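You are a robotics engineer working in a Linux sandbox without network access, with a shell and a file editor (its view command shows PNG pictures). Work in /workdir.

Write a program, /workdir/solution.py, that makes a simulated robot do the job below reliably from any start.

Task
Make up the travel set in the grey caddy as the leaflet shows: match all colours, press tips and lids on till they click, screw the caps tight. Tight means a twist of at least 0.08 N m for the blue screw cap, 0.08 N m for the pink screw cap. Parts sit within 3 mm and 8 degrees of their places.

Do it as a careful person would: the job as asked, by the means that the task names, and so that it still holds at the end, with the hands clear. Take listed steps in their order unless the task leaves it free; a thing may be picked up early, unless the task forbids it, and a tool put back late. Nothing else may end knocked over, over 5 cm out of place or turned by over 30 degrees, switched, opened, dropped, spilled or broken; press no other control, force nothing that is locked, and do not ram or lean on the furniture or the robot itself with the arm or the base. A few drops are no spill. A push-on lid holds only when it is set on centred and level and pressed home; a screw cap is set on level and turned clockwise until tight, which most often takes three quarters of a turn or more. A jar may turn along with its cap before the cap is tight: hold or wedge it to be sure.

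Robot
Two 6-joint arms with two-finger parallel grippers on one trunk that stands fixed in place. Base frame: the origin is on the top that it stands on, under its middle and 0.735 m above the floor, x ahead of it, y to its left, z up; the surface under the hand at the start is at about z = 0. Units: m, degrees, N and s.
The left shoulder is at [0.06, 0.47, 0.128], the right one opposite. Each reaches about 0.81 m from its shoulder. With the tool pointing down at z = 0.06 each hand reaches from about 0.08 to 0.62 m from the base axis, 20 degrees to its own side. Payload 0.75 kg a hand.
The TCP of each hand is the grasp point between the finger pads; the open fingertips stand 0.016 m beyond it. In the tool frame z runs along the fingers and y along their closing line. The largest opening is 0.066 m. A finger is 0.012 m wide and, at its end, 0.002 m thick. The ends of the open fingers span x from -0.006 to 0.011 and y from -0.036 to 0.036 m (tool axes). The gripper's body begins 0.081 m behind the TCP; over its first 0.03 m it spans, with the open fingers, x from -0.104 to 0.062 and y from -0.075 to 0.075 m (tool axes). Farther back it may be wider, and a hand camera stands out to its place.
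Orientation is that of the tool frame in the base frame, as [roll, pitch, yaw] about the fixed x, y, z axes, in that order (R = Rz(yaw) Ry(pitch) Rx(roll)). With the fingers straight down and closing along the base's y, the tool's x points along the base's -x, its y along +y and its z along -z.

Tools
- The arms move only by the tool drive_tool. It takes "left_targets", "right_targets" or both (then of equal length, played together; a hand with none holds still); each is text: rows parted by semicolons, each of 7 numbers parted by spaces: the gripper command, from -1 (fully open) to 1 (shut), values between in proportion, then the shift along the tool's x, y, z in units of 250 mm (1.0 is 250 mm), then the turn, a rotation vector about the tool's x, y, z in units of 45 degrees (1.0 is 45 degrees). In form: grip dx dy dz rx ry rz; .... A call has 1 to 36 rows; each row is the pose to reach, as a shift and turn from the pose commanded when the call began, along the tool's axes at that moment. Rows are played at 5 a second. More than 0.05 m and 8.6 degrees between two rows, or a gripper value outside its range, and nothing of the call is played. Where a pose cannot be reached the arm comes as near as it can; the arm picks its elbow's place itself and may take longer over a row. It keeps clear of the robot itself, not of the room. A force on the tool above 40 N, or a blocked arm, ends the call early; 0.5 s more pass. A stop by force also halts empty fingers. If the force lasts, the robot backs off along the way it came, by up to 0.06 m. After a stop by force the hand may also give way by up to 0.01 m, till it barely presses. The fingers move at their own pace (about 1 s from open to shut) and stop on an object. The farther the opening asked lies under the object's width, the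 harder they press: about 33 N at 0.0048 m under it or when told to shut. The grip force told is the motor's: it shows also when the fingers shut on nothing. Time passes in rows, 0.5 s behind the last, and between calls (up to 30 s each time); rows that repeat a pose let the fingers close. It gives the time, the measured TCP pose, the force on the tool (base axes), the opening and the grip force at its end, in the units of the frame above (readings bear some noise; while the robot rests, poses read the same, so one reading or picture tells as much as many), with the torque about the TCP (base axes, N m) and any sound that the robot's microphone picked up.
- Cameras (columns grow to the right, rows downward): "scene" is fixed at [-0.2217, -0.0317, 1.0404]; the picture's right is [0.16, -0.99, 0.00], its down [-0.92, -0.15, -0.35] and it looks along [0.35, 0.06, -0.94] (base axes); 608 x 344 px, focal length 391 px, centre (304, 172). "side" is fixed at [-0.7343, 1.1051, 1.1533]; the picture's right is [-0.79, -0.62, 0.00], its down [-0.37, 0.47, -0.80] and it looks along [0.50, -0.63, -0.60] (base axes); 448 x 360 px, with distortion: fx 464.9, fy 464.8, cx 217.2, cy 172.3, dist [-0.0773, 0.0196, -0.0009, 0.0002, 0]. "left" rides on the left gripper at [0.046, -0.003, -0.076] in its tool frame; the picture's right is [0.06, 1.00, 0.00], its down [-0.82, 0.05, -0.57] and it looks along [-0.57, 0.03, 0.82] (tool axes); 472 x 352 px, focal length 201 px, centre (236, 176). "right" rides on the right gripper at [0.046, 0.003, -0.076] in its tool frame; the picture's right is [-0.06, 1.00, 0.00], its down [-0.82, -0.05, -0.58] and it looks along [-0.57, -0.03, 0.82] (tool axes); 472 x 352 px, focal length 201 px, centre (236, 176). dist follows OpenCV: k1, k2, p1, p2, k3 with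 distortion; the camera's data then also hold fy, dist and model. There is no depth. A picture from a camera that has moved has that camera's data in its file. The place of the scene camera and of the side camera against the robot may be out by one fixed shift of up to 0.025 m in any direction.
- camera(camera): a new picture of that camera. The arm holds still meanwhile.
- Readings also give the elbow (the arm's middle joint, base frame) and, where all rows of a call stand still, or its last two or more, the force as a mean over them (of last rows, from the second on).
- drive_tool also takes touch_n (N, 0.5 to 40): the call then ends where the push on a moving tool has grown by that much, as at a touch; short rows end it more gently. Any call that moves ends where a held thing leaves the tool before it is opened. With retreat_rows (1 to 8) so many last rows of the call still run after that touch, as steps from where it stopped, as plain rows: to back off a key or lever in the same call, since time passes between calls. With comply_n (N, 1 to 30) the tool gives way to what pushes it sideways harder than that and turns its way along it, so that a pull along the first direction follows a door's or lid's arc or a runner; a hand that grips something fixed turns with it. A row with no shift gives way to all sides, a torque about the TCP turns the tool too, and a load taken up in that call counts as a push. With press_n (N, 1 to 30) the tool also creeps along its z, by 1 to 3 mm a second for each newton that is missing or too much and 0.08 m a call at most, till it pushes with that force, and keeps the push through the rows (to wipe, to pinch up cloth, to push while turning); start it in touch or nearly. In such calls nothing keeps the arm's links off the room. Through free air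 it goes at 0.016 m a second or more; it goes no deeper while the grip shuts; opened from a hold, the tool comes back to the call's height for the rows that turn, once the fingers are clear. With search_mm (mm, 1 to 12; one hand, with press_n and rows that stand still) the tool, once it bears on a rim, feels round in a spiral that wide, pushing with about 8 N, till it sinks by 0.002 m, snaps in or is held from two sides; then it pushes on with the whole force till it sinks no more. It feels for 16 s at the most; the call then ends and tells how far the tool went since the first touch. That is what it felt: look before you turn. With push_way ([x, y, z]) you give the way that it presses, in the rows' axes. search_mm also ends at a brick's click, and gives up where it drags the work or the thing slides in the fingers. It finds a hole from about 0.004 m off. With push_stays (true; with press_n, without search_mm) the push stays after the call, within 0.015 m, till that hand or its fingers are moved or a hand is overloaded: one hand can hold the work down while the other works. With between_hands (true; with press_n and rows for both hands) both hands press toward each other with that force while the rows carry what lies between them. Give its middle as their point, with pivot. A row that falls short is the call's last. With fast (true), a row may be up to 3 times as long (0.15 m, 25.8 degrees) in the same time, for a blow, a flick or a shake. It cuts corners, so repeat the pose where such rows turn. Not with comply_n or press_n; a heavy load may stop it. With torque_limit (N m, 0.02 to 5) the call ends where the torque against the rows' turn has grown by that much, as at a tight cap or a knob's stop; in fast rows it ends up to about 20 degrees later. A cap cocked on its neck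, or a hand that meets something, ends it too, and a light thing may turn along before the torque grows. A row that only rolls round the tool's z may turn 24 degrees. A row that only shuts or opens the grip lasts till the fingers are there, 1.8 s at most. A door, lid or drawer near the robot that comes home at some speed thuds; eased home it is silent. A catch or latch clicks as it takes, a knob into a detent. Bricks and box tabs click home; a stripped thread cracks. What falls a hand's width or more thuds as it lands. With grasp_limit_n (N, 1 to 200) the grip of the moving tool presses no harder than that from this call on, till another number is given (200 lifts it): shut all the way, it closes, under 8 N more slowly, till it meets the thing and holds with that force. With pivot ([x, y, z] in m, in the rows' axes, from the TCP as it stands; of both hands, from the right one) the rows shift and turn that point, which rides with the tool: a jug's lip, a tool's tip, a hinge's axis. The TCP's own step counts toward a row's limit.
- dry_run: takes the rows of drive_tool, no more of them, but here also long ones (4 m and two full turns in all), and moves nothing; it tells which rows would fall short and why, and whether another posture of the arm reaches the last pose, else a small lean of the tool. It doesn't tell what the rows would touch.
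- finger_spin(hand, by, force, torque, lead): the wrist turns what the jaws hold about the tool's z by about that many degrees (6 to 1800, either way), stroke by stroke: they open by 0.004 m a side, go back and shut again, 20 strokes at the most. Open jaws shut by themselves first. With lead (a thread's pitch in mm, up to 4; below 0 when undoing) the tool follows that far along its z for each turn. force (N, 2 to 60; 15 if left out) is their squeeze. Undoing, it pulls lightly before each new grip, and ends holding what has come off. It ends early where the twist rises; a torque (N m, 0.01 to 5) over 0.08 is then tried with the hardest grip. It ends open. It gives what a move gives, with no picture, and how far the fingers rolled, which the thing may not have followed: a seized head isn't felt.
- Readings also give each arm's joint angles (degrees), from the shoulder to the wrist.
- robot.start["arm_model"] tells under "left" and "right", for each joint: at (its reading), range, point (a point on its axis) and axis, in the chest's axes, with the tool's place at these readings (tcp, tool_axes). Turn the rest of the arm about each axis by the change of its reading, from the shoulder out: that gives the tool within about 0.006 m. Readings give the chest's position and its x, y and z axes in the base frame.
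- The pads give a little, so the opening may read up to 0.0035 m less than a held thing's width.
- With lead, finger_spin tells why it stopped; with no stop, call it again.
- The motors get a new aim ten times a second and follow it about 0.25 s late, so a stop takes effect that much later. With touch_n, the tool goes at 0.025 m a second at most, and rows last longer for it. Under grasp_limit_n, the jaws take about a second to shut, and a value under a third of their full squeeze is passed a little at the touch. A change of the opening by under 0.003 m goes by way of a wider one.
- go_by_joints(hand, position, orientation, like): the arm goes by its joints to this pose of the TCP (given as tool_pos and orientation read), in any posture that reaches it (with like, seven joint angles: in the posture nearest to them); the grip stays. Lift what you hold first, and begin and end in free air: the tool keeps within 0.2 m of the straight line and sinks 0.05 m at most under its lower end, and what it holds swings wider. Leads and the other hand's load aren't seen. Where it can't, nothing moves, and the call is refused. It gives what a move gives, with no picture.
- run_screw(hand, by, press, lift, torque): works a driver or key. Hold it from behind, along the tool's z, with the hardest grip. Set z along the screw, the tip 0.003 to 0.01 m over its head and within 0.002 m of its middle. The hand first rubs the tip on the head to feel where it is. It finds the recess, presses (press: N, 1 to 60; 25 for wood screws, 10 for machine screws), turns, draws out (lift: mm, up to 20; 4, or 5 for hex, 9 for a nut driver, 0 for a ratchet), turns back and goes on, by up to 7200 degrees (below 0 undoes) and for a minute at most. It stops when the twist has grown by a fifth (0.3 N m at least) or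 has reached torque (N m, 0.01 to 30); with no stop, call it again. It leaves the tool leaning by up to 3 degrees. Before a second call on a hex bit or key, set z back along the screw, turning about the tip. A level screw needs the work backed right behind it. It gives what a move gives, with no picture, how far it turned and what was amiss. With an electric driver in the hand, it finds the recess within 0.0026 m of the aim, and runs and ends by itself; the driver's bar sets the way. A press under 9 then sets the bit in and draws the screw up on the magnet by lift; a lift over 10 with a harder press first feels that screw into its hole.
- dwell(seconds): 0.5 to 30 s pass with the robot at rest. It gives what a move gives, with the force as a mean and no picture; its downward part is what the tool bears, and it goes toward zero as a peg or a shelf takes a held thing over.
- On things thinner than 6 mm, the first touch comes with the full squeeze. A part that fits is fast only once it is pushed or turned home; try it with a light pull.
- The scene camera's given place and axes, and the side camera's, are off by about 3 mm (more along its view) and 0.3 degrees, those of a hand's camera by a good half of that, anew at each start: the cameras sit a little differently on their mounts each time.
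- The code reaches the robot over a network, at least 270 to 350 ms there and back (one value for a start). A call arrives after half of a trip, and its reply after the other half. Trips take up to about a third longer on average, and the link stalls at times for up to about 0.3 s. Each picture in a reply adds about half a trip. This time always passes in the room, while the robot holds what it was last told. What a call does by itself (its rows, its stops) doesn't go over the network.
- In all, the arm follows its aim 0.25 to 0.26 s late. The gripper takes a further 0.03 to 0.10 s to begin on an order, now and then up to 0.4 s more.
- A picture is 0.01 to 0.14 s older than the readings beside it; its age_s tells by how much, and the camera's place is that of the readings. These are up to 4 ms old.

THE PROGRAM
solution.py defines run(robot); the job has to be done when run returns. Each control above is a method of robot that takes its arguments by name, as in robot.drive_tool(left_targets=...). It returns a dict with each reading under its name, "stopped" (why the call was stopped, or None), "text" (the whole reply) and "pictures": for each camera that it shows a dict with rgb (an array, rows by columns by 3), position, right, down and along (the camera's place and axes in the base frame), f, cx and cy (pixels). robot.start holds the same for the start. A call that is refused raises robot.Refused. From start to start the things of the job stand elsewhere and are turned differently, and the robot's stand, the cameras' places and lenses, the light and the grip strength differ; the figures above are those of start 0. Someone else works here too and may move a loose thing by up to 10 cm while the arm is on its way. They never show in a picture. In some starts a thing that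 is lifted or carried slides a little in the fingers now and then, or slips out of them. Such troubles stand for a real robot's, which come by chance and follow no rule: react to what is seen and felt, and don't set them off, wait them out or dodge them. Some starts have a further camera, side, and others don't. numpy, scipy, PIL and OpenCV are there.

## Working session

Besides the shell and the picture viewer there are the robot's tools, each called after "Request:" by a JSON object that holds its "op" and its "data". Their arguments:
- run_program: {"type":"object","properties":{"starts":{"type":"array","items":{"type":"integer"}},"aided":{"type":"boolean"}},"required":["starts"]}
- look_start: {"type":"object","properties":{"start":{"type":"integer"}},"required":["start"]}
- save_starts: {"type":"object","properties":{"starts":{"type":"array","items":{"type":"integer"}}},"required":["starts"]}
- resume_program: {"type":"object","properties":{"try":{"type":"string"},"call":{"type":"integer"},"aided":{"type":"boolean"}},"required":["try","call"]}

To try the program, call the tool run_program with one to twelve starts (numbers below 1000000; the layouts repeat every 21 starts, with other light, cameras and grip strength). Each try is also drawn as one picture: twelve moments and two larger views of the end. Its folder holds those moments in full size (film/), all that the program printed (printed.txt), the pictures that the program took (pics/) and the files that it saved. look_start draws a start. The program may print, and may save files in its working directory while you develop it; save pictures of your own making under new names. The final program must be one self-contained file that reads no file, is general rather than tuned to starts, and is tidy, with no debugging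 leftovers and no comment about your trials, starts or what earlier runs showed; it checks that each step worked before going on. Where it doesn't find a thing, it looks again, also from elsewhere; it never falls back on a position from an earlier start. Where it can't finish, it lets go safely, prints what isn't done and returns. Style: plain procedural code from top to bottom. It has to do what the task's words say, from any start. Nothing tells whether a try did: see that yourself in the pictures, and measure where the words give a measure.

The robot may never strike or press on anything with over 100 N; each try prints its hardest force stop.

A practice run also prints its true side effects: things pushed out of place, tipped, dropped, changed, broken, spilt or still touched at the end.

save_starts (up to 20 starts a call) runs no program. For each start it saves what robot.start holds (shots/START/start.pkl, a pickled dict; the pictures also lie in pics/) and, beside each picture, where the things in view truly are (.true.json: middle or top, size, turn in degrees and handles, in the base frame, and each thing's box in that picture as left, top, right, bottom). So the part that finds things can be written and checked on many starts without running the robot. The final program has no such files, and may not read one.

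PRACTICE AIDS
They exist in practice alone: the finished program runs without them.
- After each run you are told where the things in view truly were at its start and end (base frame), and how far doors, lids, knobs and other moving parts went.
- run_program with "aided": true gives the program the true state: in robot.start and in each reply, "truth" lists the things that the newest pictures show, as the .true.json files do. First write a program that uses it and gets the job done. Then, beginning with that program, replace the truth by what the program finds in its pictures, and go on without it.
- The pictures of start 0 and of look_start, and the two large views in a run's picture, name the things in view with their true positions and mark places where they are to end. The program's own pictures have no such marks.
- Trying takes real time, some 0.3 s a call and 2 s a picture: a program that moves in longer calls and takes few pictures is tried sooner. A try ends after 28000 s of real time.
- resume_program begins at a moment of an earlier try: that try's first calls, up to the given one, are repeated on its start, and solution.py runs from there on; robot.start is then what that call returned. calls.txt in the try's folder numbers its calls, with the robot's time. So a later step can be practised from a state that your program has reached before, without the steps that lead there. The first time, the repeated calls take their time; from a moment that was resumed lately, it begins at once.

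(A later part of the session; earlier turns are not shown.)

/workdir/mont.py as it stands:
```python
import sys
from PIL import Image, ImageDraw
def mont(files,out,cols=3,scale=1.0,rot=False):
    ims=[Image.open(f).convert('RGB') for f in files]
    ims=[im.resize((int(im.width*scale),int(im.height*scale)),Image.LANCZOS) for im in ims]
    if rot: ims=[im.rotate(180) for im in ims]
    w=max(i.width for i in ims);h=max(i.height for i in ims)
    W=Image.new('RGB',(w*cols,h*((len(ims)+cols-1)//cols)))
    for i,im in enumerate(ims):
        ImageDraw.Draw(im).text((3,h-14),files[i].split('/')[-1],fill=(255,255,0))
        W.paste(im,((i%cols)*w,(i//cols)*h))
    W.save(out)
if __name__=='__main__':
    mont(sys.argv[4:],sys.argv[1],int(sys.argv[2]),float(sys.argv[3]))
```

Request:
{"op": "run_program", "data": {"starts": [0,2,6,13], "aided": true}}

```text
start 0: the program crashed; ended at 4 s after 2 calls; force stops 0; side effects: none; picture: runs/004_start0/film.png
truly, at the start (base frame, m): travel caddy middle [0.13, -0.046, 0.014], turned -90.0 degrees; blue dropper bottle middle [0.154, 0.168, 0.041], turned -92.0 degrees; pink dropper bottle middle [0.218, 0.138, 0.041], turned -52.0 degrees; flat lens case middle [0.088, -0.326, 0.017], turned -17.0 degrees; pocket mirror middle [0.206, -0.245, 0.037], turned -90.0 degrees; lens applicator middle [0.191, 0.175, 0.038], turned -83.0 degrees; blue screw cap middle [0.242, -0.016, 0.016], turned 165.0 degrees; pink dropper tip middle [0.233, 0.184, 0.012], turned 163.0 degrees; pink screw cap middle [0.226, 0.383, 0.016], turned 120.0 degrees; white press lid middle [0.153, -0.167, 0.014], turned -132.0 degrees; green press lid middle [-0.004, -0.104, 0.006], turned 149.0 degrees; travel set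 leaflet middle [0.391, -0.043, 0.133], turned -85.0 degrees; first travel set parts board middle [0.126, 0.167, 0.01], turned -83.0 degrees; second travel set parts board middle [0.14, -0.245, 0.011], turned -90.0 degrees
truly, at the end (base frame, m): travel caddy middle [0.13, -0.046, 0.014], turned -90.0 degrees; blue dropper bottle middle [0.154, 0.168, 0.041], turned -92.0 degrees; pink dropper bottle middle [0.218, 0.138, 0.041], turned -52.0 degrees; flat lens case middle [0.088, -0.326, 0.017], turned -17.0 degrees; pocket mirror middle [0.206, -0.245, 0.037], turned -90.0 degrees; lens applicator middle [0.191, 0.175, 0.038], turned -83.0 degrees; blue screw cap middle [0.242, -0.016, 0.016], turned 165.0 degrees; pink dropper tip middle [0.233, 0.184, 0.012], turned 163.0 degrees; pink screw cap middle [0.226, 0.383, 0.016], turned 120.0 degrees; white press lid middle [0.153, -0.167, 0.014], turned -132.0 degrees; green press lid middle [-0.004, -0.104, 0.006], turned 149.0 degrees; travel set leaflet middle [0.391, -0.043, 0.133], turned -85.0 degrees; first travel set parts board middle [0.126, 0.167, 0.01], turned -83.0 degrees; second travel set parts board middle [0.14, -0.245, 0.011], turned -90.0 degrees
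MOVE left 3 1.0 1.3 [ 0.02  0.01 -0.01  0.    0.    0.02] None 
MOVE left 7 1.8 3.5 [ 0.46  0.11 -0.22 -0.35  0.19  1.02] None 
Traceback (most recent call last):
  File "solution.py", line 79, in run
    T=cmd[h].copy();T[2,3]=max(T[2,3],0.3);mv(h,ik(h,T))
                                           ~~^^^^^^^^^^^
  File "solution.py", line 62, in mv
    Ts=path(h,q,fast);Ts+=[Ts[-1]]*hold
  File "solution.py", line 57, in path
    Ts=[fk(h,qc[h]+(q-qc[h])*i/n) for i in range(n+1)]
                    ~^~~~~~
TypeError: unsupported operand type(s) for -: 'NoneType' and 'float'

start 2: the program crashed; ended at 0 s after 0 calls; force stops 0; side effects: none; picture: runs/004_start2/film.png
truly, at the start (base frame, m): travel caddy middle [0.137, -0.044, 0.014], turned -84.0 degrees; blue dropper bottle middle [0.137, 0.098, 0.041], turned 47.0 degrees; pink dropper bottle middle [0.043, 0.226, 0.041], turned 75.0 degrees; flat lens case middle [0.256, -0.341, 0.009], turned -110.0 degrees; pocket mirror middle [0.206, -0.245, 0.037], turned -90.0 degrees; lens applicator middle [0.205, 0.175, 0.038], turned -90.0 degrees; blue dropper tip middle [0.23, -0.038, 0.012], turned -80.0 degrees; blue screw cap middle [0.223, 0.237, 0.024], turned 46.0 degrees; pink dropper tip middle [0.231, -0.083, 0.012], turned -170.0 degrees; pink screw cap middle [0.118, 0.209, 0.024], turned 149.0 degrees; white press lid middle [-0.011, -0.106, 0.006], turned -77.0 degrees; green press lid middle [-0.031, -0.173, 0.006], turned 129.0 degrees; travel set leaflet middle [0.359, -0.035, 0.133], turned -90.0 degrees; first travel set parts board middle [0.14, 0.175, 0.01], turned -90.0 degrees; second travel set parts board middle [0.14, -0.245, 0.011], turned -90.0 degrees
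truly, at the end (base frame, m): travel caddy middle [0.137, -0.044, 0.014], turned -84.0 degrees; blue dropper bottle middle [0.137, 0.098, 0.041], turned 47.0 degrees; pink dropper bottle middle [0.043, 0.226, 0.041], turned 75.0 degrees; flat lens case middle [0.256, -0.341, 0.009], turned -110.0 degrees; pocket mirror middle [0.206, -0.245, 0.037], turned -90.0 degrees; lens applicator middle [0.205, 0.175, 0.038], turned -90.0 degrees; blue dropper tip middle [0.23, -0.038, 0.012], turned -80.0 degrees; blue screw cap middle [0.223, 0.237, 0.024], turned 46.0 degrees; pink dropper tip middle [0.231, -0.083, 0.012], turned -170.0 degrees; pink screw cap middle [0.118, 0.209, 0.024], turned 149.0 degrees; white press lid middle [-0.011, -0.106, 0.006], turned -77.0 degrees; green press lid middle [-0.031, -0.173, 0.006], turned 129.0 degrees; travel set leaflet middle [0.359, -0.035, 0.133], turned -90.0 degrees; first travel set parts board middle [0.14, 0.175, 0.01], turned -90.0 degrees; second travel set parts board middle [0.14, -0.245, 0.011], turned -90.0 degrees
Traceback (most recent call last):
  File "solution.py", line 79, in run
    T=cmd[h].copy();T[2,3]=max(T[2,3],0.3);mv(h,ik(h,T))
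                                           ~~^^^^^^^^^^^
  File "solution.py", line 62, in mv
    Ts=path(h,q,fast);Ts+=[Ts[-1]]*hold
  File "solution.py", line 57, in path
    Ts=[fk(h,qc[h]+(q-qc[h])*i/n) for i in range(n+1)]
                    ~^~~~~~
TypeError: unsupported operand type(s) for -: 'NoneType' and 'float'

start 6: the program ran to its end; ended at 147 s after 137 calls; force stops 0; side effects: none; picture: runs/004_start6/film.png
truly, at the start (base frame, m): travel caddy middle [0.14, 0.06, 0.014], turned -90.0 degrees; blue dropper bottle middle [0.048, 0.239, 0.021], turned 0.0 degrees; pink dropper bottle middle [-0.028, 0.335, 0.013], turned 180.0 degrees; flat lens case middle [0.128, -0.303, 0.013], turned 43.0 degrees; pocket mirror middle [0.206, -0.197, 0.037], turned -97.0 degrees; lens applicator middle [0.187, 0.287, 0.038], turned -99.0 degrees; blue dropper tip middle [0.17, 0.169, 0.012], turned -5.0 degrees; blue screw cap middle [0.221, 0.36, 0.024], turned 179.0 degrees; pink dropper tip middle [0.287, 0.303, 0.012], turned -147.0 degrees; pink screw cap middle [0.1, 0.339, 0.024], turned -133.0 degrees; white press lid middle [0.141, -0.105, 0.014], turned 31.0 degrees; green press lid middle [0.147, -0.162, 0.014], turned 144.0 degrees; first travel set parts board middle [0.123, 0.298, 0.01], turned -99.0 degrees; travel set leaflet middle [0.377, 0.057, 0.133], turned -91.0 degrees; second travel set parts board middle [0.14, -0.189, 0.011], turned -97.0 degrees
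truly, at the end (base frame, m): travel caddy middle [0.14, 0.06, 0.014], turned -90.0 degrees; blue dropper bottle middle [0.048, 0.239, 0.021], turned 0.0 degrees; pink dropper bottle middle [-0.028, 0.335, 0.013], turned 180.0 degrees; flat lens case middle [0.128, -0.303, 0.013], turned 43.0 degrees; pocket mirror middle [0.206, -0.197, 0.037], turned -97.0 degrees; lens applicator middle [0.187, 0.287, 0.038], turned -99.0 degrees; blue dropper tip middle [0.17, 0.169, 0.012], turned -5.0 degrees; blue screw cap middle [0.221, 0.36, 0.024], turned 179.0 degrees; pink dropper tip middle [0.287, 0.303, 0.012], turned -147.0 degrees; pink screw cap middle [0.1, 0.339, 0.024], turned -133.0 degrees; white press lid middle [0.141, -0.105, 0.014], turned 31.0 degrees; green press lid middle [0.147, -0.162, 0.014], turned 144.0 degrees; first travel set parts board middle [0.123, 0.298, 0.01], turned -99.0 degrees; second travel set parts board middle [0.14, -0.189, 0.011], turned -97.0 degrees; travel set leaflet middle [0.414, 0.082, 0.133], turned -90.0 degrees
one 
MOVE left 6 2.2 46.1 [-0.25  1.65 -1.04 -0.47  0.68  0.68] None 
MOVE left 5 2.0 49.1 [-0.89  0.87 -0.06 -0.35 -0.11  0.02] None 
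MOVE left 7 2.1 52.5 [-0.03  0.85 -0.71 -0.49  0.09  0.74] None 
MOVE left 4 1.4 55.3 [-0.69  0.05  0.36 -0.51  0.48  0.03] None 
MOVE left 7 2.0 58.6 [-0.24  0.35 -0.87 -0.47  0.47  0.53] None 
MOVE left 6 1.7 61.8 [-0.43  0.24  0.08 -0.62  0.68  0.57] None 
MOVE left 11 2.9 65.8 [-0.68  0.36  0.15 -0.75  0.03  0.06] None 
MOVE left 11 3.3 70.2 [-0.76  1.44 -0.69 -0.22  0.23  0.7 ] None 
MOVE left 8 2.4 73.7 [-1.11  0.81 -0.28 -0.38  0.03 -0.12] None 
MOVE left 4 1.8 75.9 [-0.49 -0.12  0.49 -0.44  0.44  0.31] None 
MOVE left 5 1.7 77.8 [ 1.05 -0.46  0.22 -0.28  0.24  1.62] None 
MOVE right 4 1.8 80.3 [-5.95  4.69 -5.93 -0.47  2.15  6.19] None 
MOVE right 4 1.5 83.0 [-5.89  4.68 -5.92 -0.63  2.03  6.33] None 
MOVE right 4 2.1 85.7 [-5.89  4.73 -5.96 -0.61  2.15  6.33] None 
MOVE right 6 1.8 89.0 [-10.89   7.06 -13.63  -0.39   8.28   0.74] None 
MOVE right 10 2.6 93.3 [-10.61   7.86 -13.04  -0.39   7.27   1.68] None 
MOVE right 6 2.0 97.0 [-11.36   7.75 -14.29  -0.44   8.33   0.68] None 
MOVE right 5 2.1 99.8 [-10.66  12.43 -24.08  -0.57  13.22   1.01] None 
MOVE right 4 1.6 102.5 [-11.24  12.93 -22.06  -0.56  11.74   1.36] None 
MOVE right 5 2.1 105.5 [-10.94  11.24 -21.94  -0.5   12.27   0.75] None 
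MOVE right 5 1.8 108.5 [-11.13   8.49 -13.81  -0.72   7.53   0.91] None 
MOVE right 3 1.4 111.0 [-11.21   9.07 -17.48  -0.75   9.84   0.97] None 
MOVE right 4 1.5 114.6 [-10.84  10.6  -17.71  -0.51   9.57   1.18] None 
MOVE right 9 2.1 118.3 [-11.19   7.39 -11.7   -0.39   6.62   1.05] None 
MOVE right 5 1.9 121.3 [-10.45  17.67 -34.28  -0.59  18.13   1.66] None 
MOVE right 3 2.1 125.0 [ -9.71   7.96 -11.76  -0.41   5.88   2.26] None 
MOVE right 3 1.3 127.5 [-10.88   7.29 -11.27  -0.49   6.25   0.94] None 
MOVE right 6 2.0 130.6 [ -7.14  11.86 -11.52  -4.1    2.88   0.95] stopped in row 6 (right hand): the arm was blocked (upper arm on something outside); the commanded pose is now the measured one 
MOVE right 6 2.7 133.6 [ -7.4   13.01 -22.56  -4.23  12.4    3.3 ] None 
MOVE right 4 1.6 136.3 [ -8.08  15.25 -25.44  -3.28  14.33  -2.55] None 
MOVE right 6 1.8 139.8 [-10.63   9.33 -12.38  -3.05   7.78  -3.77] None 
MOVE right 5 1.7 142.7 [ -8.39  10.23 -14.21  -6.49   7.92   2.99] None 
MOVE right 4 1.8 144.9 [ -7.86  12.89 -19.31  -3.15  10.14  -1.97] None 
MOVE right 5 1.7 146.8 [ -1.86  12.74 -13.71  -4.09   2.89   3.69] None

start 13: the program ran to its end; ended at 145 s after 131 calls; force stops 0; side effects: none; picture: runs/004_start13/film.png
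truly, at the start (base frame, m): travel caddy middle [0.137, 0.0, 0.014], turned -85.0 degrees; blue dropper bottle middle [0.271, 0.225, 0.031], turned -177.0 degrees; pink dropper bottle middle [0.132, 0.367, 0.033], turned -63.0 degrees; flat lens case middle [0.072, -0.289, 0.017], turned 38.0 degrees; pocket mirror middle [0.214, -0.212, 0.037], turned -89.0 degrees; lens applicator middle [0.205, 0.225, 0.038], turned -90.0 degrees; blue dropper tip middle [0.007, 0.252, 0.006], turned -99.0 degrees; blue screw cap middle [0.055, 0.202, 0.024], turned 24.0 degrees; pink dropper tip middle [0.169, 0.192, 0.02], turned -87.0 degrees; pink screw cap middle [0.121, 0.141, 0.024], turned 36.0 degrees; white press lid middle [0.242, -0.055, 0.006], turned -93.0 degrees; green press lid middle [0.238, 0.066, 0.006], turned 164.0 degrees; travel set leaflet middle [0.374, 0.036, 0.133], turned -90.0 degrees; first travel set parts board middle [0.14, 0.225, 0.01], turned -90.0 degrees
truly, at the end (base frame, m): travel caddy middle [0.137, 0.0, 0.014], turned -85.0 degrees; blue dropper bottle middle [0.271, 0.225, 0.031], turned -177.0 degrees; pink dropper bottle middle [0.132, 0.367, 0.033], turned -63.0 degrees; flat lens case middle [0.072, -0.289, 0.017], turned 38.0 degrees; pocket mirror middle [0.214, -0.212, 0.037], turned -89.0 degrees; lens applicator middle [0.205, 0.225, 0.038], turned -90.0 degrees; blue dropper tip middle [0.007, 0.252, 0.006], turned -99.0 degrees; blue screw cap middle [0.055, 0.202, 0.024], turned 24.0 degrees; pink dropper tip middle [0.169, 0.192, 0.02], turned -87.0 degrees; pink screw cap middle [0.121, 0.141, 0.024], turned 36.0 degrees; white press lid middle [0.242, -0.055, 0.006], turned -93.0 degrees; green press lid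 middle [0.238, 0.066, 0.006], turned 164.0 degrees; first travel set parts board middle [0.14, 0.225, 0.01], turned -90.0 degrees; second travel set parts board middle [0.148, -0.213, 0.011], turned -89.0 degrees; travel set leaflet middle [0.374, 0.036, 0.133], turned -90.0 degrees
 31.9 [-0.06  0.19 -0.12 -0.65  0.37 -0.17] None 
MOVE left 5 1.7 34.7 [ 0.32  0.94 -0.2  -0.48  0.08 -0.37] None 
MOVE left 7 2.0 37.9 [ 0.27  0.31 -0.56 -0.6   0.17  0.44] None 
MOVE left 5 1.6 40.8 [-0.31  0.06  0.45 -0.63 -0.25  0.02] None 
MOVE left 5 1.6 43.5 [ 0.28  0.88 -0.07 -1.17 -0.34  1.05] None 
MOVE left 5 1.6 46.5 [-0.21  0.05  0.41 -0.32 -0.07  0.44] None 
MOVE left 11 2.7 50.5 [ 0.17 -0.42  0.63 -0.77 -0.26  0.16] None 
MOVE left 7 1.7 53.6 [ 0.4  -0.21  0.61 -0.73 -0.01 -0.2 ] None 
MOVE left 6 1.6 56.6 [ 0.65  0.97 -0.4  -0.78 -0.21  0.64] None 
MOVE left 8 2.1 60.0 [ 0.2   0.08 -0.03 -0.47  0.43 -0.17] None 
MOVE left 10 2.7 64.3 [-0.11  0.34 -0.2  -0.53  0.28  0.57] None 
MOVE left 4 1.6 66.9 [-0.06 -0.68  1.12 -0.78 -0.03  0.12] None 
MOVE left 3 1.3 69.3 [-0.2   0.44 -0.09 -0.79  0.08  0.6 ] None 
MOVE left 5 2.1 71.8 [ 0.06 -0.15  0.51 -0.62 -0.01  0.37] None 
MOVE left 5 1.7 73.7 [ 0.22 -0.5   0.81 -0.07 -0.81  0.11] None 
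MOVE right 4 2.1 76.1 [ 1.34 -0.34  0.71 -0.86 -0.49  1.35] None 
MOVE right 4 1.3 78.7 [ 1.35 -0.4   0.75 -0.93 -0.54  1.35] None 
MOVE right 4 1.4 81.3 [ 1.39 -0.38  0.7  -0.78 -0.23  1.41] None 
MOVE right 6 1.8 84.4 [ 0.12  0.3   0.75 -1.17  0.42 -0.21] None 
MOVE right 7 2.2 87.7 [-0.16  1.41  0.2  -1.26 -0.08 -0.15] None 
MOVE right 10 2.7 91.9 [ 0.4   0.96  0.89 -1.04 -0.1   0.53] None 
MOVE right 5 2.1 94.7 [-0.15  1.45  0.12 -1.1  -0.04  0.16] None 
MOVE right 4 1.3 97.4 [-0.11  0.18  1.03 -1.01 -0.39  0.09] None 
MOVE right 5 2.2 100.2 [-0.26  0.26  1.22 -1.05 -0.42 -0.03] None 
MOVE right 7 2.0 103.5 [ 0.56  1.51  0.27 -1.07 -0.01  0.96] None 
MOVE right 9 2.2 107.1 [ 0.48  0.54  0.52 -1.05  0.05  0.63] None 
MOVE right 11 2.7 111.1 [-0.11  1.73 -0.07 -1.    0.12  0.08] None 
MOVE right 6 1.9 114.2 [ 0.43  0.31  0.85 -0.96  0.14 -0.28] None 
MOVE right 10 2.5 117.9 [ 0.71  1.1  -0.08 -0.86 -0.03  1.03] None 
MOVE right 10 2.6 121.8 [ 0.26  0.26  1.16 -1.05 -0.3   0.02] None 
MOVE right 11 2.8 125.8 [ 0.48  1.01  0.09 -1.22  0.16  0.62] None 
MOVE right 3 1.4 128.2 [ 0.01  0.03  1.3  -1.09 -0.37 -0.01] None 
MOVE right 6 1.7 131.2 [-0.22  0.39  0.12 -1.01  0.03 -0.22] None 
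MOVE right 8 2.4 134.5 [ 1.02  0.56 -0.44 -0.74  0.07  1.02] None 
MOVE right 6 1.8 137.5 [-1.27  0.7  -0.   -0.78  0.06 -1.56] None 
MOVE right 7 1.8 140.7 [ 0.33  0.12  0.57 -0.81  0.03  0.64] None 
MOVE right 6 2.0 143.4 [ 0.09  1.14  0.88 -1.03  0.07  0.2 ] None 
MOVE right 5 2.4 145.2 [ 0.69  0.23 -0.02 -0.86 -0.49  0.8 ] None
```

```bash
cd /workdir; ls runs
```

```text
002_start0
003_start0
004_start0
004_start13
004_start2
004_start6
```

```bash
cd /workdir; cat > t2.py <<'EOF'
import cv2,numpy as np
im=cv2.imread('runs/003_start0/pics/009_right.png')
# outer edge lines, by hand, in the 2x picture (y minus 704)
c=np.array([[374,823-704],[624,797-704],[631,1183-704],[414,1196-704]],np.float32)/2-0.25
S=8
# caddy frame: x along the length, y toward the bottle pockets
w=np.array([[85,52],[85,-52],[-85,-52],[-85,52]],np.float32)
d=np.stack([(w[:,0]+95)*S,(62-w[:,1])*S],1)
H=cv2.getPerspectiveTransform(c,d)
o=cv2.warpPerspective(im,H,(190*S,124*S),flags=cv2.INTER_CUBIC)
for x in range(-90,91,10):
    cv2.line(o,((x+95)*S,0),((x+95)*S,12),(0,0,255));cv2.putText(o,str(x),((x+95)*S,25),0,0.4,(0,0,255))
for y in range(-60,61,10):
    cv2.line(o,(0,(62-y)*S),(12,(62-y)*S),(0,0,255));cv2.putText(o,str(y),(14,(62-y)*S),0,0.4,(0,0,255))
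cv2.imwrite('v/a.png',o)
EOF
python3 t2.py; ls runs/004_start13/pics/*.png | wc -l;  python3 mont.py v/b.png 4 1 $(ls runs/004_start13/pics/*_left.png | sed -n '2,17p')
```

```text
46
```

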